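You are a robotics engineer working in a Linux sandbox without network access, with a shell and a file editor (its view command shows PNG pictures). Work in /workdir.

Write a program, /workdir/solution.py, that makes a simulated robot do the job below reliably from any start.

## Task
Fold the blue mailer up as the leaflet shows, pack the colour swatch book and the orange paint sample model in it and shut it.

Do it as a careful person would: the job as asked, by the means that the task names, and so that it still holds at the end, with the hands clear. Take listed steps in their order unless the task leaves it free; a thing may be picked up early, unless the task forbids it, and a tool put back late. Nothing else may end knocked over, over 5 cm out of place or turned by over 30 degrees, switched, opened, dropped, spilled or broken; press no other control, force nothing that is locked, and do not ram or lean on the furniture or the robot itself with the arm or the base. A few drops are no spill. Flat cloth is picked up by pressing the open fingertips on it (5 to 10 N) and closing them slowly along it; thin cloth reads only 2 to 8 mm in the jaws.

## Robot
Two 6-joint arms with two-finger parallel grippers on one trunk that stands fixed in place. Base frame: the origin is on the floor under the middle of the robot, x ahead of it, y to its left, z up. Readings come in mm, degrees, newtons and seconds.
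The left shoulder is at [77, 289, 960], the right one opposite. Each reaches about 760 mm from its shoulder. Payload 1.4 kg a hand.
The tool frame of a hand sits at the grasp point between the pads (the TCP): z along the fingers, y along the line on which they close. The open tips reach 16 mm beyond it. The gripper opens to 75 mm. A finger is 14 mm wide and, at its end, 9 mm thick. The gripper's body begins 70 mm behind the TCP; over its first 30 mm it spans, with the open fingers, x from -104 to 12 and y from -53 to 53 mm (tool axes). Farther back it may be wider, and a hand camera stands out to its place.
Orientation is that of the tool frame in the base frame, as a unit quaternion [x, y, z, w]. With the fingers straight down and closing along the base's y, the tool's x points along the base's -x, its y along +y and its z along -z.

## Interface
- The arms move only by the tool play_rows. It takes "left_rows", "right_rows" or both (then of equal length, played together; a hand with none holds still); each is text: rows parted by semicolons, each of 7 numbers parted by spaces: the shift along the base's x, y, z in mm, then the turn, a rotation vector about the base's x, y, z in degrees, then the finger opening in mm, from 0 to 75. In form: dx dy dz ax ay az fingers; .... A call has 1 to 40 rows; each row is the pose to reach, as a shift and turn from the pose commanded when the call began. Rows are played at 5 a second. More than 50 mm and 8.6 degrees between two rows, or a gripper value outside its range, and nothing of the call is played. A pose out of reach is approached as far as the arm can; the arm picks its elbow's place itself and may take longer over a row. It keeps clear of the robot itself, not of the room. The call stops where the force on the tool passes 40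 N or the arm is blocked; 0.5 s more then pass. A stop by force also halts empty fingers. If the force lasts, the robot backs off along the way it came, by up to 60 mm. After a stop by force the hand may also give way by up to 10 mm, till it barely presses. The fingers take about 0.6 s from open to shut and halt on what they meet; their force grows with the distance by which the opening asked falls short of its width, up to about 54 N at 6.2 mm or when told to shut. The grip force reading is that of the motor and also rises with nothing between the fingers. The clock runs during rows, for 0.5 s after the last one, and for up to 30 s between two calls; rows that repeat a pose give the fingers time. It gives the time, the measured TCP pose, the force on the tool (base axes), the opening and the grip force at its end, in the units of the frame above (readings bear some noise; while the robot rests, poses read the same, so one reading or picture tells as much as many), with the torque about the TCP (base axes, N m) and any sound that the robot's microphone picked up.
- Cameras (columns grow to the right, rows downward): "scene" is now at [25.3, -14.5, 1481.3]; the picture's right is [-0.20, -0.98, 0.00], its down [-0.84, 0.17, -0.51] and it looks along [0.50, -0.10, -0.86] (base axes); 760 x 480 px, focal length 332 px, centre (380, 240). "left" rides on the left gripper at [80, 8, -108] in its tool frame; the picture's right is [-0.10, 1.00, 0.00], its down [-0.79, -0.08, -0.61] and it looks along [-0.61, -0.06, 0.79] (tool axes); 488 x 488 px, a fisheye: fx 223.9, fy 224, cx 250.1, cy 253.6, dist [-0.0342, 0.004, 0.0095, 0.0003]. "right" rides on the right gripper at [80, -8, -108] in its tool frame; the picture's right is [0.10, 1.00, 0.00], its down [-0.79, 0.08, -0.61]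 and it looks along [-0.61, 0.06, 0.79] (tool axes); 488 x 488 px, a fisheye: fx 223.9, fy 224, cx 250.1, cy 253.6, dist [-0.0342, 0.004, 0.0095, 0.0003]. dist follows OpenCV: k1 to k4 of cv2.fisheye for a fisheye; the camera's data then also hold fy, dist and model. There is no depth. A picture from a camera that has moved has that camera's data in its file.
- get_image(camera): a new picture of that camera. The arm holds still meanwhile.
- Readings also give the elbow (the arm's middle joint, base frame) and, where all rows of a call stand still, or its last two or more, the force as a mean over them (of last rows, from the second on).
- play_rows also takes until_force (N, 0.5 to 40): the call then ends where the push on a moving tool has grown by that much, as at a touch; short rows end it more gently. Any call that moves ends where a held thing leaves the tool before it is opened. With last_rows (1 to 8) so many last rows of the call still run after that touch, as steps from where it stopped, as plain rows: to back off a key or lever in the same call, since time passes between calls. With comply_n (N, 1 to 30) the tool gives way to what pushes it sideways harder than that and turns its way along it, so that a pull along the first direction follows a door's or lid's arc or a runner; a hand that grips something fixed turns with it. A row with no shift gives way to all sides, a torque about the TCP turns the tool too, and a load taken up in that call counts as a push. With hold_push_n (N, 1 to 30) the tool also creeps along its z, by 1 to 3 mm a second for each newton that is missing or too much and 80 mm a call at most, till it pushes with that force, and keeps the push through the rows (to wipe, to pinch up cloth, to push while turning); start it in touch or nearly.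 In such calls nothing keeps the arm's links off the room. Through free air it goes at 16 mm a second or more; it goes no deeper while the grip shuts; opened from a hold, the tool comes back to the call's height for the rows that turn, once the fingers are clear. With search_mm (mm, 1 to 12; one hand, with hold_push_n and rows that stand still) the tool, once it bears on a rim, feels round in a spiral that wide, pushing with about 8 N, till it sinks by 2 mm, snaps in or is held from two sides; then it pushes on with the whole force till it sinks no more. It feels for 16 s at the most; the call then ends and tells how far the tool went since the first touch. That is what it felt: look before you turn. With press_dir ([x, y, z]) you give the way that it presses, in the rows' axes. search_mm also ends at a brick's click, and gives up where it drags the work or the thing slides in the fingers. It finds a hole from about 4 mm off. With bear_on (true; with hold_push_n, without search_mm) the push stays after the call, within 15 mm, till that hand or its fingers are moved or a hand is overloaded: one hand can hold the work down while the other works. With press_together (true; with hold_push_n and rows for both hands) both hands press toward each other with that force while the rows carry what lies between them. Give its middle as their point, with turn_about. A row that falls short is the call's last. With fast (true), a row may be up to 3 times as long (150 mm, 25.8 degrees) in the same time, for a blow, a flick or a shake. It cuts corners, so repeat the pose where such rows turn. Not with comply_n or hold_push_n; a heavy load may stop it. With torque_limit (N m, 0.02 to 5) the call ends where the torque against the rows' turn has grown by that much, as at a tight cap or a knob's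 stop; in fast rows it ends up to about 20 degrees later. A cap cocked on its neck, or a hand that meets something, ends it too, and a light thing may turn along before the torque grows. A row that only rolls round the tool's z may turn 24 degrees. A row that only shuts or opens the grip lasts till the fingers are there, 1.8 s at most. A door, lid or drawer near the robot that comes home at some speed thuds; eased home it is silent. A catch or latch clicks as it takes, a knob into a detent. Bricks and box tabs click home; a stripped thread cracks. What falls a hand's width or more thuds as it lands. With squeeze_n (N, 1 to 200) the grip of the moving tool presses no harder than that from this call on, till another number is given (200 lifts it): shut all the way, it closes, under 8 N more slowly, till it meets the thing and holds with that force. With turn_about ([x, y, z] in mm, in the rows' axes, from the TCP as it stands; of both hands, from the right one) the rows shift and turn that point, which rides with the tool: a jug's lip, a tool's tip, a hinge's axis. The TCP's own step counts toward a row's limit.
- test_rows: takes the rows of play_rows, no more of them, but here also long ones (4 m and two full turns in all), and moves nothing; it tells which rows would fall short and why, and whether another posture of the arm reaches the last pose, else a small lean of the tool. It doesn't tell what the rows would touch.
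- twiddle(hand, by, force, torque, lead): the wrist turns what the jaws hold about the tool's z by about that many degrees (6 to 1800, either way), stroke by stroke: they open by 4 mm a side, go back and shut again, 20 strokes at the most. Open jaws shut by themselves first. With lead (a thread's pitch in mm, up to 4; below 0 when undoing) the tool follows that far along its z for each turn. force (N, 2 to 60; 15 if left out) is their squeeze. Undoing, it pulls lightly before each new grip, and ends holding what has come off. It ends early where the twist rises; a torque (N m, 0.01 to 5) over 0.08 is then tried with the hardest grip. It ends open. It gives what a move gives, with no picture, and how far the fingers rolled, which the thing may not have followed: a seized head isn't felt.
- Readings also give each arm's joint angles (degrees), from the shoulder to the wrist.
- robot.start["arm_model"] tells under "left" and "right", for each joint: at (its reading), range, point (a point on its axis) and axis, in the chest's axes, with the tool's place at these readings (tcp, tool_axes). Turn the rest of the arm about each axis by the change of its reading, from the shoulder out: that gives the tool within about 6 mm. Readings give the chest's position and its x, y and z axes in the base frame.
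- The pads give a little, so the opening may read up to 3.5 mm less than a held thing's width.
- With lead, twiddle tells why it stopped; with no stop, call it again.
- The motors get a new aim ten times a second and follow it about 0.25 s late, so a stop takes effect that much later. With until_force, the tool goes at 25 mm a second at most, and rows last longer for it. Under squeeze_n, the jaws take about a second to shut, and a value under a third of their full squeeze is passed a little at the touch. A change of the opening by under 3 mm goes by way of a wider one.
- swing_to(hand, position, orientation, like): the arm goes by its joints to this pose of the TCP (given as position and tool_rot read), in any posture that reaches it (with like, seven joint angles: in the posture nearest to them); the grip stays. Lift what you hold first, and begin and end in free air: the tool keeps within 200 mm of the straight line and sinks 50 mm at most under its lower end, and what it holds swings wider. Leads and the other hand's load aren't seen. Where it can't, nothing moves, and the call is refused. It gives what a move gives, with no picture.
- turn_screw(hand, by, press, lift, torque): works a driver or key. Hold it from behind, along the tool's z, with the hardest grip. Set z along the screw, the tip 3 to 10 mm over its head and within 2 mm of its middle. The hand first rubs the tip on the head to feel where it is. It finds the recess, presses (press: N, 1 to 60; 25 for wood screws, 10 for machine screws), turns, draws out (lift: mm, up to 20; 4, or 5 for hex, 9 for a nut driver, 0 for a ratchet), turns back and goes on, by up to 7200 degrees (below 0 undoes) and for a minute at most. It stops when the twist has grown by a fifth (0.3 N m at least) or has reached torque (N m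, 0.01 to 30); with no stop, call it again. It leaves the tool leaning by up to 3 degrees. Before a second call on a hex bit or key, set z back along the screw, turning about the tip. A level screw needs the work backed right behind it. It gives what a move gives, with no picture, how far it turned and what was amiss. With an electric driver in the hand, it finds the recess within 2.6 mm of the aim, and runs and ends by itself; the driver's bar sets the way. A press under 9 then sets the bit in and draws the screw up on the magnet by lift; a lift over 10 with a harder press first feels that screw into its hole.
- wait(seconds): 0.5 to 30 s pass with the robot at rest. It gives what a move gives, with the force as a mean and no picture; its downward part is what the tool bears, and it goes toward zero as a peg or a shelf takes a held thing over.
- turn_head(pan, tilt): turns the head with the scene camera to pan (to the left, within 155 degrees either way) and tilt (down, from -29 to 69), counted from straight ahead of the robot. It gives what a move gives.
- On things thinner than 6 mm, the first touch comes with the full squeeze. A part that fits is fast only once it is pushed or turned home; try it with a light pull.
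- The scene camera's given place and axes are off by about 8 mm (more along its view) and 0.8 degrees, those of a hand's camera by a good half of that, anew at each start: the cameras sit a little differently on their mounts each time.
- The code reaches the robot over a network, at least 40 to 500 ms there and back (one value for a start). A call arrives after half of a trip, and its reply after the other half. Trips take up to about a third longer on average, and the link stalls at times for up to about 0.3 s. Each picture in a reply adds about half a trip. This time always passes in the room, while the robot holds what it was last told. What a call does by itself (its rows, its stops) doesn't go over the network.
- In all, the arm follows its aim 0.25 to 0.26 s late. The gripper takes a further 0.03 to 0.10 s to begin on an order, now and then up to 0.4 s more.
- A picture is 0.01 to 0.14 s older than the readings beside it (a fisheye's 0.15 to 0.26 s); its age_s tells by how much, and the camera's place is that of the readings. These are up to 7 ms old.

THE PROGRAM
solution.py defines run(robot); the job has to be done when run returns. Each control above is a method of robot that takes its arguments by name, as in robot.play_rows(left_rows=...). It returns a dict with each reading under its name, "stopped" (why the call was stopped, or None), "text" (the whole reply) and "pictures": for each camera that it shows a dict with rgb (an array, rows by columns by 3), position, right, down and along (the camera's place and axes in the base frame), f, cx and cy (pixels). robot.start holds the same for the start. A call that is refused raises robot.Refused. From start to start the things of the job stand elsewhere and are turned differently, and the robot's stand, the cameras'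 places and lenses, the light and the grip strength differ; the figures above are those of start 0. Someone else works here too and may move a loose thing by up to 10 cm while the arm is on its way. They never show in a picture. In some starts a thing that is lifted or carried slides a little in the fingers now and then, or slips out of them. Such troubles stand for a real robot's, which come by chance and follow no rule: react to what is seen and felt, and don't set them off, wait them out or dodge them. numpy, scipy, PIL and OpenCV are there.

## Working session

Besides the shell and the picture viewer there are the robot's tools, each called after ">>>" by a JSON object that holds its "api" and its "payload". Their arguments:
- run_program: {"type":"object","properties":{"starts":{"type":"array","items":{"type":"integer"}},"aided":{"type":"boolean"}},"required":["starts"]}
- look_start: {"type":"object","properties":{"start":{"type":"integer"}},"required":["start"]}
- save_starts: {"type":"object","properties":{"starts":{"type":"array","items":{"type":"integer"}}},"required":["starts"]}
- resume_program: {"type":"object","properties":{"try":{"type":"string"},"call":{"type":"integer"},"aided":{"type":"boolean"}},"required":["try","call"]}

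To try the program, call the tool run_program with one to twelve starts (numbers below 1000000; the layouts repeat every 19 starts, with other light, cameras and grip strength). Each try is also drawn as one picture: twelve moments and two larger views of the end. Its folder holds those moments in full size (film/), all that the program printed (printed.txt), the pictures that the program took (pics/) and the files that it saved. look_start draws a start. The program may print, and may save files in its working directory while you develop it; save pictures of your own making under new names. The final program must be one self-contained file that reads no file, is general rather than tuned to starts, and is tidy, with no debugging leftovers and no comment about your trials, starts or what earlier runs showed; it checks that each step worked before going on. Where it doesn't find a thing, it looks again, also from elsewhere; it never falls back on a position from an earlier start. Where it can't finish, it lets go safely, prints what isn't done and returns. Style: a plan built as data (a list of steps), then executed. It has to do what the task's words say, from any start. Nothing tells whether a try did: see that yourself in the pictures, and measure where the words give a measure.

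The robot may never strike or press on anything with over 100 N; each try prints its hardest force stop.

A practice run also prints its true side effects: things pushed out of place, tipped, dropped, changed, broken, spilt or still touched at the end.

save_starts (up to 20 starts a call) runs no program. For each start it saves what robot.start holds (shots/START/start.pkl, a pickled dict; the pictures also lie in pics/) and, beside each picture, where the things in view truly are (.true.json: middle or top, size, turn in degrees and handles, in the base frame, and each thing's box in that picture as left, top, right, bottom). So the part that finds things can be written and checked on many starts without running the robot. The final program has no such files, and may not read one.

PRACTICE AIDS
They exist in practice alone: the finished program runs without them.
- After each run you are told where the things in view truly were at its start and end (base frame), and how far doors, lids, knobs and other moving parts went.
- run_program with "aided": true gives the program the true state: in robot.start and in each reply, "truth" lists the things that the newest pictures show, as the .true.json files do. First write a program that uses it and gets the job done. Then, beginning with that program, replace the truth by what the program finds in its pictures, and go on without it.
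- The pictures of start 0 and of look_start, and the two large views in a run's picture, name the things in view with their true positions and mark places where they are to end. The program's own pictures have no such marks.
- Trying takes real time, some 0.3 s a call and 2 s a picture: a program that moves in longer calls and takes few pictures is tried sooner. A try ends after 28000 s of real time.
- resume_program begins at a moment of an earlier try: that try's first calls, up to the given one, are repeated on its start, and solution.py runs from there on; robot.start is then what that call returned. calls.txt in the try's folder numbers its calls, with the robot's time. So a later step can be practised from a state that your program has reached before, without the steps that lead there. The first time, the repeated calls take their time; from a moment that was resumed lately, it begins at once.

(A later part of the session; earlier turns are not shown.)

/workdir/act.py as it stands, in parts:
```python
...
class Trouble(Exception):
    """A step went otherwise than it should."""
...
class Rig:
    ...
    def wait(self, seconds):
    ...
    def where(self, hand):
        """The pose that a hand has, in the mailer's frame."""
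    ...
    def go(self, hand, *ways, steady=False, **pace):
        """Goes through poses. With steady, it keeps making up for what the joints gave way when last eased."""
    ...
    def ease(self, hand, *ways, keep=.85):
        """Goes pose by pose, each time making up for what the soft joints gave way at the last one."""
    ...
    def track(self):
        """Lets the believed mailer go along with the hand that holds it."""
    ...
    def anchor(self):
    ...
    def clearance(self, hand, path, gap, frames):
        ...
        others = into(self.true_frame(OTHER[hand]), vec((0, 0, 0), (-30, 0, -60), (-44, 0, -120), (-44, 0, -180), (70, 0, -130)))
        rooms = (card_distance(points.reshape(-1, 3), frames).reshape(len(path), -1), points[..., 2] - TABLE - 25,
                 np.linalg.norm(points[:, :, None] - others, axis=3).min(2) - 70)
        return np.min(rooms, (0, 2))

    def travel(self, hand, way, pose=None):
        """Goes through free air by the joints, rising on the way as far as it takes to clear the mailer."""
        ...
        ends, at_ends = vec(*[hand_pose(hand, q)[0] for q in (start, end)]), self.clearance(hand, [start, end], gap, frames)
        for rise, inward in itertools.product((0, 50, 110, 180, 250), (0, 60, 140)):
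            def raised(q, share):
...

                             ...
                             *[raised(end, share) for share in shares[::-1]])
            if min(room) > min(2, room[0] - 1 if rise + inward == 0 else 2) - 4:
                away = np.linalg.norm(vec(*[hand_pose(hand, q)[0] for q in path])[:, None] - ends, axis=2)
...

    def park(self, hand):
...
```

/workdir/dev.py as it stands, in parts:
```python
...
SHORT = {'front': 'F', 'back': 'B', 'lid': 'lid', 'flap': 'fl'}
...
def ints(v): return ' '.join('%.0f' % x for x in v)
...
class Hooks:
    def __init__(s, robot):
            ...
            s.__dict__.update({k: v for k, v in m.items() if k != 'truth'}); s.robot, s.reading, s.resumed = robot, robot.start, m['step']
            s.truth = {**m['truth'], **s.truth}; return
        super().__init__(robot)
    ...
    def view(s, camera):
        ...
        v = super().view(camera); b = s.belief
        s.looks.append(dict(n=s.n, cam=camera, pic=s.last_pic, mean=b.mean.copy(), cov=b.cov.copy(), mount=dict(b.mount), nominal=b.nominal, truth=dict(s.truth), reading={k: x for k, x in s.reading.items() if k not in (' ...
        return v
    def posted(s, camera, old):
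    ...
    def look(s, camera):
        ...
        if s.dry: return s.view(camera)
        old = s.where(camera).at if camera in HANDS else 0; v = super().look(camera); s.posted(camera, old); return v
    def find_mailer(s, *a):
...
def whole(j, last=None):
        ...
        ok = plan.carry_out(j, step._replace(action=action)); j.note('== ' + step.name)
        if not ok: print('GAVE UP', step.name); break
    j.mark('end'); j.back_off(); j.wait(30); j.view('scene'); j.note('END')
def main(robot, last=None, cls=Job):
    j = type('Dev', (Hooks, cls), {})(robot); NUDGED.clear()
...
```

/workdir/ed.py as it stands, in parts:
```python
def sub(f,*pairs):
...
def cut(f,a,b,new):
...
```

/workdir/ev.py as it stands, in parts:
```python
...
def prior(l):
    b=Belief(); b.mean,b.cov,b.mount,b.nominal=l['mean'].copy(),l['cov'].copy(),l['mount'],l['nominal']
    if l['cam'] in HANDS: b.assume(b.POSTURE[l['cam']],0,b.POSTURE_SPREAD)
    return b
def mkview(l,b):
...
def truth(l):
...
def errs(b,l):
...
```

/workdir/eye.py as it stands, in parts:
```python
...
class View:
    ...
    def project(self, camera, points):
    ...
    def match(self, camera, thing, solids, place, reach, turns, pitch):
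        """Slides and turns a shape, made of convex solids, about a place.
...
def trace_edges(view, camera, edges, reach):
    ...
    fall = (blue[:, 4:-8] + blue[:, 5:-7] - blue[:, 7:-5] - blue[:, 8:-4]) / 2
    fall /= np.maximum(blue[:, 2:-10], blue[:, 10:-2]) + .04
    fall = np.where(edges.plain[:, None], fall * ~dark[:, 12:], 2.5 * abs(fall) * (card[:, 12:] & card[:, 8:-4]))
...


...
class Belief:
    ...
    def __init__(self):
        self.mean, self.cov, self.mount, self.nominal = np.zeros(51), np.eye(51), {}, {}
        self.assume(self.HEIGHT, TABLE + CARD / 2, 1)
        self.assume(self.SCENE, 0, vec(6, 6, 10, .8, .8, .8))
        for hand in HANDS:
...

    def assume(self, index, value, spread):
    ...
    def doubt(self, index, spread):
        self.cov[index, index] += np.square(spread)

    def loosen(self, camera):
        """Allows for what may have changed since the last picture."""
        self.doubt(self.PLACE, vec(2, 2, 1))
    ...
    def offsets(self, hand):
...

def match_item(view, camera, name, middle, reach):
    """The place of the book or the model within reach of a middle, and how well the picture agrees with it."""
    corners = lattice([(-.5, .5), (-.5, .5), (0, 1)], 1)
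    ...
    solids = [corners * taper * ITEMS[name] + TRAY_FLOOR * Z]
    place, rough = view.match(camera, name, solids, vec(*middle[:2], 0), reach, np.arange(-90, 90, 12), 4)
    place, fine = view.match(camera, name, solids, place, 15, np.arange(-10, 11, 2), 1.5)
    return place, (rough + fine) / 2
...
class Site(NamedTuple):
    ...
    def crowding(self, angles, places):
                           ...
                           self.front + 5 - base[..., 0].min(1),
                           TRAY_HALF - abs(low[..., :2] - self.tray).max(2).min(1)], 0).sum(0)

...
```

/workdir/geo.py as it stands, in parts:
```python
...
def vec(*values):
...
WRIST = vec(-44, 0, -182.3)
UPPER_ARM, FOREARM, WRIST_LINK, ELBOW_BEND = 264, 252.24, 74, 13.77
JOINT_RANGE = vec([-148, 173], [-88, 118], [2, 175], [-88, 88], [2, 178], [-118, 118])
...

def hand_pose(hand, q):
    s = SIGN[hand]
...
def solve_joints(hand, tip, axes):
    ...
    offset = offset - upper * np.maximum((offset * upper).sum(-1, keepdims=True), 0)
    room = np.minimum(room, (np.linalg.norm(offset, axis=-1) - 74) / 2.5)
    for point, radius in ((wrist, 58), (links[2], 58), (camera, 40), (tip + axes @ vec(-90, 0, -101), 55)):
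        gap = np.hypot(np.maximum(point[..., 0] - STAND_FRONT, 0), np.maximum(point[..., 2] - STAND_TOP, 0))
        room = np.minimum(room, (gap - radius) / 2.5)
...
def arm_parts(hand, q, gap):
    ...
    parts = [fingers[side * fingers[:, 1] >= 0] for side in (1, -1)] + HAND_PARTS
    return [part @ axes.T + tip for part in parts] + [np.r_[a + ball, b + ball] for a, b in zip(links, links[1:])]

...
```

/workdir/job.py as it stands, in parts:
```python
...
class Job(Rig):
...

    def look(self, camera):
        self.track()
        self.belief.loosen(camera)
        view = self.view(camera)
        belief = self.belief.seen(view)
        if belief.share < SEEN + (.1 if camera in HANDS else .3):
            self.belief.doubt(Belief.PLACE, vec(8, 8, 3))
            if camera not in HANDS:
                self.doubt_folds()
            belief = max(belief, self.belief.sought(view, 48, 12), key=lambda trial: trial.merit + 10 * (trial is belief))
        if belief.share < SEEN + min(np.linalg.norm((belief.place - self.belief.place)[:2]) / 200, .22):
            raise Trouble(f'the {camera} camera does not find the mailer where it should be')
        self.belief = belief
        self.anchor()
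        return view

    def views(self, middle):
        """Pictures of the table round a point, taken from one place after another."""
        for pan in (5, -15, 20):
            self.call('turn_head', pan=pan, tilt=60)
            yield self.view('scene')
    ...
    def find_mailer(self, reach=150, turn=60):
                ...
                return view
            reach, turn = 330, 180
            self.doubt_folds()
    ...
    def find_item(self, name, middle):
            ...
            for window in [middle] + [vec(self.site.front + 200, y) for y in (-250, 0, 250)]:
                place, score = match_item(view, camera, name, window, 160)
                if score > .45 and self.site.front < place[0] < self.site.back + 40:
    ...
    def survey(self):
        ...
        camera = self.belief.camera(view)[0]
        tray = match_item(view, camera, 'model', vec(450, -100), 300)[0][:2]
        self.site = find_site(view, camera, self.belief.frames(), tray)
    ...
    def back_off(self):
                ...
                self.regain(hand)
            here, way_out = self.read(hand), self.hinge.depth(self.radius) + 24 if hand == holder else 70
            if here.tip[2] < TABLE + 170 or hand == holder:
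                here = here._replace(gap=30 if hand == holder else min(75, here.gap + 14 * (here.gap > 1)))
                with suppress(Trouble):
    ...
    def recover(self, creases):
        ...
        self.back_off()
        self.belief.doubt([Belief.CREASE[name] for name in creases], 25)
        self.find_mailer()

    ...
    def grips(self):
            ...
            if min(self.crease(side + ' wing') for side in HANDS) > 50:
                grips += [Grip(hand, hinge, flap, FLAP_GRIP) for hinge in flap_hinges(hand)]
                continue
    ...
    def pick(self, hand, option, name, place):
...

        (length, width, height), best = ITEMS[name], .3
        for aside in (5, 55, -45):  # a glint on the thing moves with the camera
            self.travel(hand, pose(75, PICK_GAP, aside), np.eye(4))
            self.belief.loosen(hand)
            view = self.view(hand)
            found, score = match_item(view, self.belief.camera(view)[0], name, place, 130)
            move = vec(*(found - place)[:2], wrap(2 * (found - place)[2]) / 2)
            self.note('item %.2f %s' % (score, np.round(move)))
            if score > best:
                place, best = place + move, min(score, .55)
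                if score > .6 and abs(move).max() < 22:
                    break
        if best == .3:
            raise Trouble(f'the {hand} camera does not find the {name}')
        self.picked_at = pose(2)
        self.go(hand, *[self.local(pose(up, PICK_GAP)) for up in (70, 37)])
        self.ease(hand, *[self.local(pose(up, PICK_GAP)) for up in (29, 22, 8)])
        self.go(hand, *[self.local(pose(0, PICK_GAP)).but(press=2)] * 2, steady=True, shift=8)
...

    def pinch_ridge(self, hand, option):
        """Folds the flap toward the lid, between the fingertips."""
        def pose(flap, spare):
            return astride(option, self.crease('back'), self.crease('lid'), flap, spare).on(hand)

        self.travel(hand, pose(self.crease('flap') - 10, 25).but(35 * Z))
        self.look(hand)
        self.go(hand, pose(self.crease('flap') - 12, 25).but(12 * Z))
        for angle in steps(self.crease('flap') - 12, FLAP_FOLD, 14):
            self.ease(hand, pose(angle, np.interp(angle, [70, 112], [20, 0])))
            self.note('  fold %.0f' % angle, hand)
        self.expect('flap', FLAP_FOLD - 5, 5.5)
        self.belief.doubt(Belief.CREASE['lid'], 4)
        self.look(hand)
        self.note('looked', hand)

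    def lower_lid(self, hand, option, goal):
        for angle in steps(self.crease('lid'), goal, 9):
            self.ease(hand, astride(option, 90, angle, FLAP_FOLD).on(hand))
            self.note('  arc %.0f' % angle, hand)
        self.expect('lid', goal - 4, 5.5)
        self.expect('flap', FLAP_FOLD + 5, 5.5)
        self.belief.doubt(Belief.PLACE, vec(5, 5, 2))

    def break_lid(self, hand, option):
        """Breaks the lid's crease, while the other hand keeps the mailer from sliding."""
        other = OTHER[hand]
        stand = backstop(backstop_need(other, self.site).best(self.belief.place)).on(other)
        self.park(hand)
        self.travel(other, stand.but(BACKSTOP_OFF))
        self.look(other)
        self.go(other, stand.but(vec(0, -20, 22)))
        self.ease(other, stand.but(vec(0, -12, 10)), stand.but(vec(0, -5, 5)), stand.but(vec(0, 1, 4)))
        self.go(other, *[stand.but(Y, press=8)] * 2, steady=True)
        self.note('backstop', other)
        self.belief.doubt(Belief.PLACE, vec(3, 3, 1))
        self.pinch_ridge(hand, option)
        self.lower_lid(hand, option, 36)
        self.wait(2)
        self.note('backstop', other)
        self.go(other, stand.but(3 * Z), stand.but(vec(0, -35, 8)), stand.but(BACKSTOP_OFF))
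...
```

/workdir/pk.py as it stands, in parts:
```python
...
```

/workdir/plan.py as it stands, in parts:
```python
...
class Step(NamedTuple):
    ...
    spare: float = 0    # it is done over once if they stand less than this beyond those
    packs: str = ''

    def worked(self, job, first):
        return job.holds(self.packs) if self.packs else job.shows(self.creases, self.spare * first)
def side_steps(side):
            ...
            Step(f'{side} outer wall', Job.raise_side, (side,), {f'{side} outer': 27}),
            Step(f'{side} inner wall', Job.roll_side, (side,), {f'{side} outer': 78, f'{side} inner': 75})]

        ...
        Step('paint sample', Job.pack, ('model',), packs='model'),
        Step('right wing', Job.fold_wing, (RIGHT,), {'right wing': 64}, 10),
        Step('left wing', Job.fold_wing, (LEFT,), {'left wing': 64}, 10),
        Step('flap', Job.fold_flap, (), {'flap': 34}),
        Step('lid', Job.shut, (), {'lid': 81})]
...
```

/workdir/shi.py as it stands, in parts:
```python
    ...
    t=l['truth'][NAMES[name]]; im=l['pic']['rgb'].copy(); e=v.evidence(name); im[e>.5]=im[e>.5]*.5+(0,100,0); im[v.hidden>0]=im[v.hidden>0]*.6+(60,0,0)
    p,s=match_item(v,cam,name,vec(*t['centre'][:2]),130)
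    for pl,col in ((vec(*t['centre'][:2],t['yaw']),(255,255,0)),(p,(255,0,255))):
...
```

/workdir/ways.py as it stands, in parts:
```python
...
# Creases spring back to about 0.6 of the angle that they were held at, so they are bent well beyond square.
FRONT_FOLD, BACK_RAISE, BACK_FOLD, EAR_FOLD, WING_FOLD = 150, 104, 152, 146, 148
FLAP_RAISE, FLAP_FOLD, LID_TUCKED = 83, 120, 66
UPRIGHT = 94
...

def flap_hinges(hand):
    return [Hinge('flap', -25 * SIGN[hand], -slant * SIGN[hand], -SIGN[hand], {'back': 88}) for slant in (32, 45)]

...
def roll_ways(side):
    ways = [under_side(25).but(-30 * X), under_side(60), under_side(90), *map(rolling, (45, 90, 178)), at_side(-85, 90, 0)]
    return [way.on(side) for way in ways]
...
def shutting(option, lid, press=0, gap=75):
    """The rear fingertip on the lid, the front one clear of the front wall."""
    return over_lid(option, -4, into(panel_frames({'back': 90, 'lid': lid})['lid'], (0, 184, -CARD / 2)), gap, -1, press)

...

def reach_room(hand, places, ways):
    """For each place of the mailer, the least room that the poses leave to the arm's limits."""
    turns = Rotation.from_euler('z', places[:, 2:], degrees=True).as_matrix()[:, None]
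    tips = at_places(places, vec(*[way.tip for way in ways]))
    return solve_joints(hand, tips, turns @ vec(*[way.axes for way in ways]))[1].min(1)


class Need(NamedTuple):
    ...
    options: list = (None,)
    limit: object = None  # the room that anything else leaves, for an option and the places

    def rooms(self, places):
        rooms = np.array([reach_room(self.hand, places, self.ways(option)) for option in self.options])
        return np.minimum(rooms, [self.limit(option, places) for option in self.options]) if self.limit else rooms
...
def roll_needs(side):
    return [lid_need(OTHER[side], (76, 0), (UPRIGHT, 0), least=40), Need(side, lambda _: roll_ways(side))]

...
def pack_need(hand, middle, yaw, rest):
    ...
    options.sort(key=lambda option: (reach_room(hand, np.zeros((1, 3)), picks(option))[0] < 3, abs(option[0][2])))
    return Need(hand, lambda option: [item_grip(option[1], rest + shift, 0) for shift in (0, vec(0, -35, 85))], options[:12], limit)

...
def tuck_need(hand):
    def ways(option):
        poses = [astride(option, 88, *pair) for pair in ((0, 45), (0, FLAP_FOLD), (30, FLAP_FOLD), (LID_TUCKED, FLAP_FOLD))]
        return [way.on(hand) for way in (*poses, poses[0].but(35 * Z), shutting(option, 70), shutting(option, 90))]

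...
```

```bash
cd /workdir; export OMP_NUM_THREADS=1 OPENBLAS_NUM_THREADS=1; python3 - <<'E'
from ed import *
sub('geo.py',
('''def hand_pose(hand, q):''','''def wrist_motor(hand, q):
    """The middles of two balls that hold the motor which stands out from the wrist."""
    heading, pitch = -SIGN[hand] * q[..., 0], q[..., 1:4].sum(-1) - 90
    ahead = np.stack([cos(heading) * sin(pitch), sin(heading) * sin(pitch), cos(pitch)], -1)
    return arm_links(hand, q)[-1][..., None, :] + vec(35, 70)[:, None] * ahead[..., None, :]


def hand_pose(hand, q):'''),
('UPPER_ARM, FOREARM, WRIST_LINK, ELBOW_BEND = 264, 252.24, 74, 13.77','UPPER_ARM, FOREARM, WRIST_LINK, ELBOW_BEND, MOTOR_RADIUS = 264, 252.24, 74, 13.77, 38'),
('''    room = np.minimum(room, (np.linalg.norm(offset, axis=-1) - 74) / 2.5)
''','''    room = np.minimum(room, (np.linalg.norm(offset, axis=-1) - 74) / 2.5)
    room = np.minimum(room, (np.linalg.norm(tip + axes @ vec(-46, 0, -101) - arm_root(hand), axis=-1) - 150) / 2.5)
'''),
('''    return [part @ axes.T + tip for part in parts] + [np.r_[a + ball, b + ball] for a, b in zip(links, links[1:])]''',
'''    motor = np.concatenate([middle + ball * MOTOR_RADIUS / 60 for middle in wrist_motor(hand, q)])
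    return [part @ axes.T + tip for part in parts] + [np.r_[a + ball, b + ball] for a, b in zip(links, links[1:])] + [motor]'''))
sub('eye.py',
('''    fall /= np.maximum(blue[:, 2:-10], blue[:, 10:-2]) + .04''','''    fall /= np.maximum(blue[:, 2:-10], blue[:, 10:-2]).clip(0) + .04'''),
('''        self.mean, self.cov, self.mount, self.nominal = np.zeros(51), np.eye(51), {}, {}
''','''        self.mean, self.cov, self.mount, self.nominal = np.zeros(51), np.eye(51), {}, {}
        self.locked = {}  # the creases that can no longer move: their angles and spreads
'''),
('''        self.cov[index, index] += np.square(spread)
''','''        self.cov[index, index] += np.square(spread)
        for name, lock in self.locked.items():
            self.assume(self.CREASE[name], *lock)
'''),
('''def match_item(view, camera, name, middle, reach):
    """The place of the book or the model within reach of a middle, and how well the picture agrees with it."""''',
'''def match_item(view, camera, name, place, reach, turn=90):
    """The place of the book or the model, within a reach and a turn of a place, and how well the picture agrees."""'''),
('''vec(*middle[:2], 0), reach, np.arange(-90, 90, 12), 4)
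    place, fine = view.match(camera, name, solids, place, 15, np.arange(-10, 11, 2), 1.5)''',
'''place, reach, np.arange(-turn, turn + 1, 12), 4)
    place, fine = view.match(camera, name, solids, place, 15, np.arange(-6, 7, 2), 1.5)'''),
('''TRAY_HALF - abs(low[..., :2] - self.tray)''','''TRAY_HALF + 16 - abs(low[..., :2] - self.tray)'''))
sub('act.py',
('''        rooms = (card_distance(points.reshape(-1, 3), frames).reshape(len(path), -1), points[..., 2] - TABLE - 25,
                 np.linalg.norm(points[:, :, None] - others, axis=3).min(2) - 70)
        return np.min(rooms, (0, 2))''','''        motor = wrist_motor(hand, np.array(path) + self.belief.offsets(hand))
        rooms = (card_distance(points.reshape(-1, 3), frames), card_distance(motor.reshape(-1, 3), frames) - MOTOR_RADIUS,
                 points[..., 2] - TABLE - 25, np.linalg.norm(points[:, :, None] - others, axis=3) - 70)
        return np.min([room.reshape(len(path), -1).min(1) for room in rooms], 0)'''),
('''            if min(room) > min(2, room[0] - 1 if rise + inward == 0 else 2) - 4:''','''            if min(room) > least:'''),
('''        for rise, inward in itertools.product(''','''        least = min(2, *[solve_joints(hand, *hand_pose(hand, q))[1] for q in (start, end)]) - 4
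        for rise, inward in itertools.product('''))
sub('ways.py',
('150, 104, 152, 146, 148','150, 104, 152, 146, 156'),
('FLAP_RAISE, FLAP_FOLD, LID_TUCKED = 83, 120, 66','FLAP_RAISE, FLAP_FOLD, LID_TUCKED, LID_SEATED = 83, 120, 66, 80'),
('(0, 184, -CARD / 2)), gap, -1, press)','(0, 171, -CARD / 2)), gap, -1, press)'),
('''def reach_room(hand, places, ways):
    """For each place of the mailer, the least room that the poses leave to the arm's limits."""
    turns = Rotation.from_euler('z', places[:, 2:], degrees=True).as_matrix()[:, None]
    tips = at_places(places, vec(*[way.tip for way in ways]))
    return solve_joints(hand, tips, turns @ vec(*[way.axes for way in ways]))[1].min(1)
''','''def reach_room(hand, places, ways, lid=None):
    """For each place of the mailer, the least room that the poses leave to the arm's limits and to a lid upright at this y."""
    turns = Rotation.from_euler('z', places[:, 2:], degrees=True).as_matrix()[:, None]
    q, room = solve_joints(hand, at_places(places, vec(*[way.tip for way in ways])), turns @ vec(*[way.axes for way in ways]))
    if lid:
        motor = (wrist_motor(hand, q) - at_places(places, vec((0, lid, 0)))[:, None]) @ turns
        beside = np.linalg.norm(np.maximum(abs(motor) - (77, 0, 218), 0), axis=-1).min(-1)
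        room = np.minimum(room, 4 + (beside - MOTOR_RADIUS) / 2)
    return room.min(1)
'''),
('''    limit: object = None  # the room that anything else leaves, for an option and the places
''','''    limit: object = None  # the room that anything else leaves, for an option and the places
    lid: float = None     # where the upright lid stands, if the wrist comes near it
'''),
('reach_room(self.hand, places, self.ways(option)) for','reach_room(self.hand, places, self.ways(option), self.lid) for'),
('Need(side, lambda _: roll_ways(side))]','Need(side, lambda _: roll_ways(side), lid=44)]'),
('at_side(-85, 90, 0)]','at_side(-85, 90, 0)]'),
('''for shift in (0, vec(0, -35, 85))], options[:12], limit)''','''for shift in (0, 40 * Z, vec(0, -35, 85))],
                options[:12], limit, lid=53)'''),
('''def flap_hinges(hand):
    return [Hinge('flap', -25 * SIGN[hand], -slant * SIGN[hand], -SIGN[hand], {'back': 88}) for slant in (32, 45)]''',
'''def flap_hinges(hand, lid=0):
    return [Hinge('flap', -25 * SIGN[hand], -slant * SIGN[hand], -SIGN[hand], {'back': 88, 'lid': lid}) for slant in (32, 45)]'''),
('shutting(option, 70), shutting(option, 90))]','shutting(option, 55), shutting(option, 90))]'))
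cut('job.py','    def look(self, camera):','    def views(','''    def look(self, camera):
        """Corrects the belief by a picture. If that of a hand's camera tells too little, the scene camera has to agree."""
        self.track()
        self.belief.loosen(camera)
        view = self.view(camera)
        belief = self.belief.seen(view)
        if belief.share < SEEN + (.1 if camera in HANDS else .3):
            self.belief.doubt(Belief.PLACE, vec(8, 8, 3))
            if camera not in HANDS:
                self.doubt_folds()
            belief = max(belief, self.belief.sought(view, 48, 12), key=lambda trial: trial.merit + 10 * (trial is belief))
        if belief.share > SEEN + min(np.linalg.norm((belief.place - self.belief.place)[:2]) / 200, .22):
            self.belief = belief
            self.anchor()
        elif camera in HANDS:
            self.look('scene')
        else:
            raise Trouble('the mailer is not where it should be')

''')
sub('job.py',
('reach, turn = 330, 180','reach, turn = 330, max(turn, 84)'),
("match_item(view, camera, name, window, 160)","match_item(view, camera, name, vec(*window[:2], 0), 160)"),
("'model', vec(450, -100), 300)","'model', vec(450, -100, 0), 300)"),
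('''else min(75, here.gap + 14 * (here.gap > 1)))''','''else 75 * (here.gap > 4))'''),
('''self.hinge.depth(self.radius) + 24 if hand == holder else 70''','''self.hinge.depth(self.radius) + 24 if hand == holder else 80'''),
('''        self.belief.doubt([Belief.CREASE[name] for name in creases], 25)
''','''        for name in ('lid', 'flap'):
            self.expect(name, min(self.crease(name), self.rests[name]), 4 + 8 * (self.crease(name) > 10))
        self.belief.doubt([Belief.CREASE[name] for name in CREASES if {name, PANELS[name].parent} & set(creases)], 25)
'''),
('for hinge in flap_hinges(hand)]','for hinge in flap_hinges(hand, lid)]'))
cut('job.py','''        (length, width, height), best = ITEMS[name], .3''','''        self.picked_at = pose(2)''','''        (length, width, height), best = ITEMS[name], .3
        for aside in (5, 55, -45, 5):  # a glint on the thing moves with the camera
            if best > .55 or reach_room(hand, np.zeros((1, 3)), [pose(75 - TABLE, PICK_GAP, aside)])[0] < -4:
                continue
            self.travel(hand, pose(75, PICK_GAP, aside), np.eye(4))
            self.belief.loosen(hand)
            view = self.view(hand)
            near, far = (match_item(view, self.belief.camera(view)[0], name, place, *span) for span in ((20, 0), (130, 90)))
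            found, score = near if near[1] > far[1] - .15 else (far[0], min(far[1], .54))
            move = vec(*(found - place)[:2], wrap(2 * (found - place)[2]) / 2)
            self.note('item %.2f %.2f %s' % (near[1], far[1], np.round(move)))
            if score > best:
                place, best = place + move, score
        if best == .3:
            raise Trouble(f'the {hand} camera does not find the {name}')
        self.travel(hand, pose(75, PICK_GAP), np.eye(4))
''')
cut('job.py','    def pinch_ridge(',None,'''    def pinch_ridge(self, hand, option):
        """Folds the flap toward the lid, between the fingertips."""
        def pose(flap, spare):
            return astride(option, self.crease('back'), self.crease('lid'), flap, spare).on(hand)

        self.travel(hand, pose(self.crease('flap') - 10, 25).but(35 * Z))
        self.look(hand)
        self.go(hand, pose(self.crease('flap') - 12, 25).but(12 * Z))
        for angle in steps(self.crease('flap') - 12, FLAP_FOLD, 14):
            self.ease(hand, pose(angle, np.interp(angle, [70, 112], [20, 0])))
        self.rests['flap'] = .62 * FLAP_FOLD
        self.expect('flap', FLAP_FOLD - 5, 5.5)
        self.belief.doubt(Belief.CREASE['lid'], 4)
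        self.note('ridge', hand)
        self.look(hand)

    def lower_lid(self, hand, option, goal):
        self.rests['lid'] = max(self.rests['lid'], .5 * goal)
        for angle in steps(self.crease('lid'), goal, 9):
            self.ease(hand, astride(option, 90, angle, FLAP_FOLD).on(hand))
            self.note('  arc %.0f' % angle, hand)
        self.expect('lid', goal - 8, 5.5)
        self.expect('flap', FLAP_FOLD + 7, 4)
        self.belief.doubt(Belief.PLACE, vec(3, 5, 2))

    def break_lid(self, hand, option):
        """Breaks the lid's crease, while the other hand keeps the mailer from sliding."""
        other = OTHER[hand]
        stand = backstop(backstop_need(other, self.site).best(self.belief.place)).on(other)
        self.park(hand)
        self.travel(other, stand.but(BACKSTOP_OFF))
        self.look(other)
        self.go(other, stand.but(vec(0, -20, 22)))
        self.ease(other, stand.but(vec(0, -12, 10)), stand.but(vec(0, -5, 5)), stand.but(vec(0, 1, 4)))
        self.go(other, *[stand.but(Y, press=8)] * 2, steady=True)
        self.belief.doubt(Belief.PLACE, vec(3, 3, 1))
        self.pinch_ridge(hand, option)
        self.lower_lid(hand, option, 36)
        self.wait(2)
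        self.note('backstop', other)
        self.go(other, stand.but(3 * Z), stand.but(vec(0, -35, 8)), stand.but(BACKSTOP_OFF))
        self.park(other)
        self.look(hand)
        self.note('looked %.0f' % self.crease('lid'), hand)

    def tuck(self, hand, option):
        """Lowers the lid by its pinched ridge, so that the flap passes inside the front wall."""
        if self.crease('lid') < 25:
            self.break_lid(hand, option)
        else:
            self.park(OTHER[hand])
            self.pinch_ridge(hand, option)
        self.lower_lid(hand, option, LID_TUCKED)
        self.look(hand)
        self.note('looked %.0f' % self.crease('lid'), hand)
        if self.crease('lid') < LID_TUCKED - 19:
            raise Trouble('the lid does not come down')
        self.lower_lid(hand, option, LID_TUCKED + 3)
        self.go(hand, *[shutting(option, LID_SEATED, 3, self.aims[hand].gap).on(hand)] * 2, steady=True, shift=8, turn=4)
        self.note('  turned', hand)
        self.ease(hand, shutting(option, LID_SEATED + 2, 0, self.aims[hand].gap).on(hand), shutting(option, LID_SEATED + 3).on(hand))
        self.note('  opened', hand)

    def shut(self):
        """Tucks the flap in, unless it is in, and presses the lid down."""
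        def pose(angle, press=0):
            return shutting(option, angle, press).on(hand)

        def needs(hand):
            return [tuck_need(hand)] + [backstop_need(OTHER[hand], self.site)] * (self.crease('lid') < 25)

        hand = max(HANDS, key=lambda hand: self.room(needs(hand)))
        if self.room(needs(hand)) < -3 and self.crease('lid') < 25:
            self.settle(None, *needs(hand))
        option = tuck_need(hand).best(self.belief.place)
        if self.crease('lid') < LID_TUCKED:
            self.tuck(hand, option)
        else:
            self.travel(hand, pose(self.crease('lid') - 10).but(25 * Z))
            self.look(hand)
            self.go(hand, pose(self.crease('lid') - 10), pose(LID_SEATED), shift=10)
        self.ease(hand, pose(90))
        self.go(hand, *[pose(91, 10)] * 2)
        self.wait(20)
        self.note('shut', hand)
        self.go(hand, pose(91), pose(80), pose(55), pose(55).but(40 * Z), shift=14)
        self.expect('lid', 80, 15)
        self.expect('flap', 80, 5.5)
        self.park(hand)
        self.wait(10)
''')
sub('plan.py',
("    packs: str = ''\n","    packs: str = ''\n    locks: dict = {}    # the angles and spreads of the creases that stay put after it\n"),
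("""{f'{side} outer': 78, f'{side} inner': 75})]""","""{f'{side} outer': 78, f'{side} inner': 75}, locks={
                'front': (85.5, 1.5), 'back': (88, 2), f'{side} front ear': (89.5, .5), f'{side} back ear': (89.5, .5),
                f'{side} outer': (89.5, .5), f'{side} top': (84, 3), f'{side} inner': (95, 3)})]"""),
("""        Step('right wing', Job.fold_wing, (RIGHT,), {'right wing': 64}, 10),
        Step('left wing', Job.fold_wing, (LEFT,), {'left wing': 64}, 10),
""","""        *[Step(f'{side} wing', Job.fold_wing, (side,), {f'{side} wing': 74}, 8, locks={f'{side} wing': (91, 3)})
          for side in (RIGHT, LEFT)],
"""),
("""            break
    else:
""","""            break
        job.belief.locked.update(step.locks)
    else:
"""))
sub('dev.py',("        if not ok: print('GAVE UP', step.name); break\n","        if not ok: print('GAVE UP', step.name); break\n        j.belief.locked.update(step.locks)\n"),
("s.truth = {**m['truth'], **s.truth}; return","s.truth = {**m['truth'], **s.truth}; s.belief.locked = {k: v for p in plan.PLAN[:[p.name for p in plan.PLAN].index(m['step'])] for k, v in p.locks.items()}; return"),
("old = s.where(camera).at if camera in HANDS else 0; v = super().look(camera); s.posted(camera, old); return v",
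 "old = s.where(camera).at if camera in HANDS else 0; k = len(s.looks); super().look(camera)\n        if len(s.looks) > k + 1: print(s.n, 'FALLBACK')\n        else: s.posted(camera, old)"),
("nominal=b.nominal, truth","nominal=b.nominal, locked=dict(b.locked), truth"))
sub('ev.py',("    if l['cam'] in HANDS: b.assume(b.POSTURE","    b.locked=l.get('locked',{})\n    if l['cam'] in HANDS: b.assume(b.POSTURE"))
sub('shi.py',("vec(*t['centre'][:2]),130","vec(*t['centre'][:2],0),130"))
E
grep -n "= self.look\|return self.look" job.py; cat > ev2.py <<'E'
from ev import *
names=[p.name for p in plan.PLAN]
for run in sys.argv[2:]:
    run=run.replace('/','_start'); print('#',run)
    for l in load(run):
        step=step_of(run,l['n'])
        if step not in sys.argv[1].split(','): continue
        b=prior(l); p,a,t=truth(l)
        if abs(wrap(b.place[2]-p[2]))>90: continue
        b.locked={k:v for q in plan.PLAN[:names.index(step)] for k,v in q.locks.items()}
        for s in HANDS:
            if s+' wing' in b.locked: b.locked[s+' wing']=(88,3)
        b.doubt(b.PLACE,vec(0,0,0)); e0,a0=errs(b,l); v=mkview(l,b); b=b.seen(v); e,a1=errs(b,l)
        print(l['n'],l['cam'][0],'%.2f>%.2f'%(l.get('share',0),b.share),f'[{ints(e0)}]>[{ints(e)}]',*[f'{SHORT[k]}={a[k]:.0f}:{a0[k]:.0f}>{a1[k]:.0f}' for k in ('lid','flap') if a[k]>5],end='; ')
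    print()
E
timeout 550 python3 ev2.py lid 041/95 041/96 041/97 041/98 041/103 041/104 041/109 041/108
```

```text
# 041_start95
650 r 0.90>0.75 [12 -0 -1]>[13 -0 -1] fl=50:2>-0; 657 l 0.78>0.89 [13 5 -1]>[12 2 -0] fl=50:0>-3; 665 l 0.66>0.64 [14 3 -0]>[14 -0 -1] fl=117:2>2; 673 l 0.00>0.35 [13 4 -0]>[10 5 -0] lid=32:0>4 fl=121:-4>4; 674 s 0.00>0.87 [13 4 -0]>[13 -1 -1] lid=33:1>-4 fl=121:-4>-1; 679 s 0.80>0.85 [8 -1 1]>[13 -2 -1] lid=17:-15>-4 fl=73:-52>-54; 680 s 0.83>0.84 [13 -2 -1]>[13 -2 -1] lid=17:-10>-6 fl=73:-52>-53; 682 r 0.00>0.41 [12 -2 -1]>[13 5 -1] lid=17:-6>-0 fl=73:-53>-54; 683 s 0.00>0.85 [12 -2 -1]>[13 -2 -1] lid=17:-6>-5 fl=73:-53>-53; 688 s 0.85>0.84 [12 -2 -1]>[13 -2 -1] lid=17:-6>-5 fl=73:-53>-54; 689 s 0.85>0.83 [12 -2 -1]>[13 -2 -1] lid=17:-6>-5 fl=73:-54>-54; 691 r 0.00>0.41 [13 -2 -1]>[13 5 -1] lid=17:-5>0 fl=73:-54>-54; 692 s 0.00>0.85 [13 -2 -1]>[13 -2 -1] lid=17:-5>-5 fl=73:-54>-54; 697 s 0.85>0.84 [13 -2 -1]>[13 -2 -1] lid=17:-5>-5 fl=73:-54>-54; 698 s 0.84>0.84 [12 -2 -1]>[13 -2 -1] lid=17:-6>-5 fl=73:-54>-54; 700 r 0.00>0.39 [12 -2 -1]>[13 4 -1] lid=17:-6>-0 fl=73:-54>-54; 701 s 0.00>0.85 [12 -2 -1]>[13 -2 -1] lid=17:-6>-5 fl=73:-54>-54; 706 s 0.85>0.84 [12 -2 -1]>[13 -2 -1] lid=17:-6>-5 fl=73:-54>-54; 707 s 0.84>0.84 [12 -2 -1]>[13 -2 -1] lid=17:-5>-5 fl=73:-54>-54; 709 r 0.00>0.39 [12 -2 -1]>[13 5 -1] lid=17:-6>0 fl=73:-54>-54; 
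# 041_start96
467 l 0.75>0.67 [0 5 -1]>[-2 4 -1] fl=46:3>1; 474 r 0.62>0.61 [-2 6 -1]>[-1 5 -1] fl=46:1>4; 483 r 0.72>0.71 [-1 6 0]>[-1 3 0] fl=118:3>1; 491 r 0.73>0.68 [-1 3 -1]>[-1 5 -1] lid=24:-8>-5 fl=126:1>1; 497 r 0.68>0.68 [-2 2 -1]>[-1 5 -0] lid=65:1>-0 fl=118:-7>-7; 507 s 0.88>0.90 [5 -6 -1]>[1 5 -1] lid=91:11>5 fl=88:8>0; 
# 041_start97
571 l 0.83>0.76 [-9 -0 1]>[-10 -1 1] fl=46:4>1; 578 r 0.72>0.74 [-10 5 -0]>[-8 3 0] fl=46:0>-6; 586 r 0.83>0.89 [-8 3 0]>[-7 1 0] fl=108:-7>-0; 594 r 0.67>0.72 [-7 1 0]>[-6 5 1] lid=22:-10>-0 fl=130:4>2; 601 r 0.00>0.64 [-1 -4 1]>[-6 -0 2] lid=62:-2>-1 fl=128:3>3; 602 s 0.00>0.37 [-1 -4 1]>[-1 -10 1] lid=62:-2>-2 fl=128:3>2; 607 s 0.00>0.26 [52 130 -11]>[12 114 1] lid=28:-36>-44 fl=64:-61>-61; 609 s 0.00>0.23 [52 130 -11]>[-15 70 8] lid=28:-36>41 fl=64:-61>-49; 611 s 0.76>0.27 [52 130 -11]>[20 114 1] lid=28:-36>-53 fl=64:-61>-61; 
# 041_start98
483 r 0.91>0.82 [-4 -4 0]>[-4 -4 0] fl=46:3>0; 490 l 0.82>0.80 [-4 2 1]>[-4 -0 1] fl=46:0>-6; 498 l 0.80>0.80 [-4 0 1]>[-4 -2 1] fl=117:2>2; 508 l 0.63>0.67 [-3 -3 0]>[-3 -2 0] lid=21:-11>-4 fl=129:4>2; 516 l 0.65>0.63 [-7 -10 0]>[-5 -4 -0] lid=60:-4>-1 fl=131:6>6; 528 s 0.78>0.37 [-7 -26 8]>[-7 -13 9] lid=51:-29>3 fl=68:-12>7; 530 l 0.76>0.88 [-2 -3 1]>[-4 -2 0] lid=51:4>-1 fl=68:-3>-2; 537 l 0.00>0.51 [-4 15 -0]>[-5 9 0] lid=60:11>12 fl=87:-28>-18; 538 s 0.00>0.58 [-4 15 -0]>[-4 -3 0] lid=60:11>8 fl=87:-28>-26; 543 s 0.00>0.68 [-4 15 -0]>[-5 -3 0] lid=51:2>0 fl=78:-37>-37; 545 s 0.79>0.86 [-4 15 -0]>[-5 -1 0] lid=51:2>2 fl=78:-37>-5; 546 s 0.80>0.72 [-6 -1 0]>[-6 -1 0] lid=51:-65>-66 fl=78:12>12; 
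# 041_start103
498 r 0.85>0.71 [-0 1 1]>[1 1 2] fl=50:-2>-1; 505 l 0.88>0.87 [1 6 2]>[0 3 1] fl=50:-2>2; 514 l 0.84>0.85 [0 4 1]>[1 1 1] fl=117:2>1; 522 l 0.67>0.70 [0 2 1]>[-0 3 0] lid=25:-7>-3 fl=127:2>3; 528 l 0.65>0.62 [1 -8 3]>[1 1 1] lid=40:-24>-17 fl=137:12>12; 533 l 0.00>0.17 [-2 -33 -2]>[-3 -31 0] lid=28:-42>-42 fl=104:-21>-21; 534 s 0.00>0.64 [-2 -34 -2]>[-10 -22 0] lid=25:-45>-45 fl=109:-16>-16; 541 s 0.00>0.56 [-3 -35 -1]>[-1 -20 1] lid=19:-51>-88 fl=80:-45>-45; 543 s 0.86>0.69 [-3 -35 -1]>[-20 -24 1] lid=19:-51>-45 fl=80:-45>2; 
# 041_start104
556 l 0.88>0.82 [-5 -1 1]>[-6 -2 0] fl=45:0>-3; 563 r 0.72>0.77 [-6 -0 0]>[-3 -1 -0] fl=45:-3>-5; 571 r 0.80>0.83 [-3 -0 0]>[-3 -2 0] lid=6:2>-0 fl=113:-2>1; 579 r 0.00>0.59 [-1 -11 -1]>[-4 -4 1] lid=27:-5>3 fl=132:7>7; 580 s 0.00>0.84 [-1 -11 -1]>[-3 -6 2] lid=27:-5>-1 fl=132:7>8; 585 s 0.82>0.43 [43 -30 1]>[53 -7 5] lid=9:-23>-75 fl=77:-48>-48; 586 s 0.94>0.86 [-4 -3 1]>[-3 -4 2] lid=9:-3>-1 fl=77:-45>-46; 587 s 0.00>0.96 [-4 -6 2]>[-4 -5 2] lid=9:-1>-1 fl=77:3>3; 589 s 0.96>0.98 [-4 -6 2]>[-3 -5 2] lid=9:-1>-2 fl=77:3>3; 590 s 0.96>0.98 [-4 -6 2]>[-3 -5 2] lid=9:-1>-1 fl=77:3>3; 591 s 0.00>0.95 [-4 -6 2]>[-4 -5 2] lid=9:-1>-1 fl=77:3>3; 593 s 0.95>0.97 [-4 -6 2]>[-3 -5 2] lid=9:-1>-2 fl=77:3>3; 594 s 0.94>0.97 [-4 -6 2]>[-3 -5 2] lid=9:-1>-1 fl=77:3>2; 595 s 0.00>0.96 [-4 -6 2]>[-4 -5 2] lid=9:-1>-1 fl=77:3>3; 597 s 0.95>0.98 [-4 -6 2]>[-3 -5 2] lid=9:-1>-2 fl=77:3>3; 598 s 0.94>0.97 [-4 -6 2]>[-3 -5 2] lid=9:-1>-1 fl=77:3>2; 
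# 041_start109
492 r 0.78>0.74 [10 -9 -2]>[11 -9 -2] fl=47:3>0; 499 l 0.73>0.77 [11 -0 -1]>[9 -3 -1] fl=47:-0>-5; 507 l 0.75>0.82 [10 -2 -2]>[12 -6 -2] fl=118:3>1; 515 l 0.00>0.64 [12 -4 -1]>[8 -2 -1] lid=25:-7>-6 fl=126:1>1; 516 s 0.00>0.80 [12 -4 -1]>[10 -8 -1] lid=25:-7>-7 fl=126:1>0; 521 s 0.00>0.04 [-293 77 67]>[-293 77 67] fl=94:-31>-31; 523 s 0.00>0.05 [-292 77 67]>[-292 77 67] fl=94:-31>34; 525 s 0.00>0.04 [-291 79 67]>[-291 79 67] fl=94:-31>-41; 527 r 0.00>0.07 [-290 79 67]>[-290 79 67] fl=94:-32>18; 530 l 0.00>0.05 [-289 81 67]>[-289 81 67] lid=10:-22>-50 fl=74:-51>-51; 532 s 0.00>0.05 [-289 81 67]>[-289 81 67] lid=10:-22>-50 fl=74:-51>14; 534 s 0.00>0.05 [-289 81 67]>[-289 81 67] lid=10:-22>-50 fl=74:-51>14; 536 s 0.00>0.05 [-289 81 67]>[-289 81 67] lid=10:-22>-50 fl=74:-51>14; 538 s 0.00>0.05 [-289 81 67]>[-289 81 67] lid=10:-22>-50 fl=74:-51>14; 540 r 0.00>0.06 [-289 81 67]>[-289 81 67] lid=10:-22>-50 fl=74:-51>14; 543 l 0.00>0.05 [-290 81 67]>[-290 81 67] lid=10:-22>-50 fl=74:-51>-51; 545 s 0.00>0.05 [-290 81 67]>[-290 81 67] lid=10:-22>-50 fl=74:-51>14; 547 s 0.00>0.05 [-290 81 67]>[-290 81 67] lid=10:-22>-50 fl=74:-51>14; 549 s 0.00>0.05 [-290 81 67]>[-290 81 67] lid=10:-22>-50 fl=74:-51>14; 551 s 0.00>0.05 [-290 81 67]>[-290 81 67] lid=10:-22>-50 fl=74:-51>14; 553 r 0.00>0.06 [-290 81 67]>[-290 81 67] lid=10:-22>-50 fl=74:-51>14; 555 s 0.00>0.05 [-290 81 67]>[-290 81 67] lid=10:-22>-50 fl=74:-51>14; 
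# 041_start108
478 r 0.73>0.75 [-5 6 1]>[-4 6 1] fl=46:3>-0; 485 l 0.80>0.84 [-4 13 2]>[-5 9 2] fl=46:-0>-3; 493 l 0.77>0.76 [-5 9 2]>[-4 6 2] fl=112:-3>1; 501 l 0.00>0.71 [-6 7 2]>[-6 7 1] lid=25:-7>-1 fl=127:2>1; 502 s 0.00>0.88 [-6 7 2]>[-5 3 1] lid=25:-7>-6 fl=127:2>2; 507 s 0.00>0.60 [-33 -16 2]>[-5 -16 1] lid=6:-26>-15 fl=73:-52>-57; 509 s 0.85>0.67 [-33 -16 2]>[-5 -18 0] lid=6:-26>-14 fl=73:-52>13; 510 s 0.86>0.91 [-5 2 1]>[-5 2 1] lid=6:9>1 fl=73:-1>1; 513 r 0.82>0.75 [-5 2 1]>[-4 4 2] lid=6:9>2 fl=73:-1>-2; 520 l 0.82>0.60 [-4 11 3]>[-7 9 5] lid=6:2>4 fl=73:0>-3; 526 l 0.74>0.75 [-4 11 2]>[-4 8 2] lid=10:7>9 fl=114:-1>-1; 535 l 0.66>0.75 [-4 7 2]>[-4 6 2] lid=28:-4>-1 fl=124:-1>0; 541 l 0.75>0.80 [-5 7 2]>[-6 7 2] lid=69:5>1 fl=119:-6>-6; 551 s 0.86>0.92 [-7 -8 3]>[-5 2 1] lid=91:11>4 fl=88:8>1; 
```

```bash
cd /workdir; export OMP_NUM_THREADS=1 OPENBLAS_NUM_THREADS=1; cat > sh2.py <<'E'
from ev import *
names=[p.name for p in plan.PLAN]; ims=[]
for arg in sys.argv[1:]:
    run,ns=arg.split(':'); run=run.replace('/','_start')
    for l in load(run):
        if str(l['n']) in ns.split(','):
            b=prior(l); p,a,t=truth(l); b.locked={k:(v,.5) for k,v in a.items()}
            b.doubt(b.PLACE,vec(2,2,1)); v=mkview(l,b); b=b.fitted(v,b.mean)
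            cam=b.camera(v)[0]; ed,rows,miss,found,inv=b.measure(v,5); px=v.project(cam,ed.point); lo=px[inv].min(0)-12; hi=px[inv].max(0)+12; k=700/(hi-lo).max()
            im=cv2.warpAffine(l['pic']['rgb'],np.array([[k,0,-lo[0]*k],[0,k,-lo[1]*k]]),(700,700),flags=cv2.INTER_CUBIC); im=np.uint8(255*(im/255)**.7)
            for p,pl,f,m,i in zip((px-lo)*k,ed.plain,found,miss,inv):
                if i: cv2.circle(im,tuple(int(x) for x in p),2,((0,255,0) if pl else (0,255,255)) if f and abs(m)<1.5 else ((255,0,0) if pl else (255,0,255)),-1)
            cv2.putText(im,f"{run[9:]} {l['n']} {b.share:.2f}",(4,16),0,.5,(255,255,0),1); ims.append(im)
mont(ims,2)
E
timeout 300 python3 sh2.py 041/95:650,673 041/103:498 041/108:520
```

```text
(no output)
```

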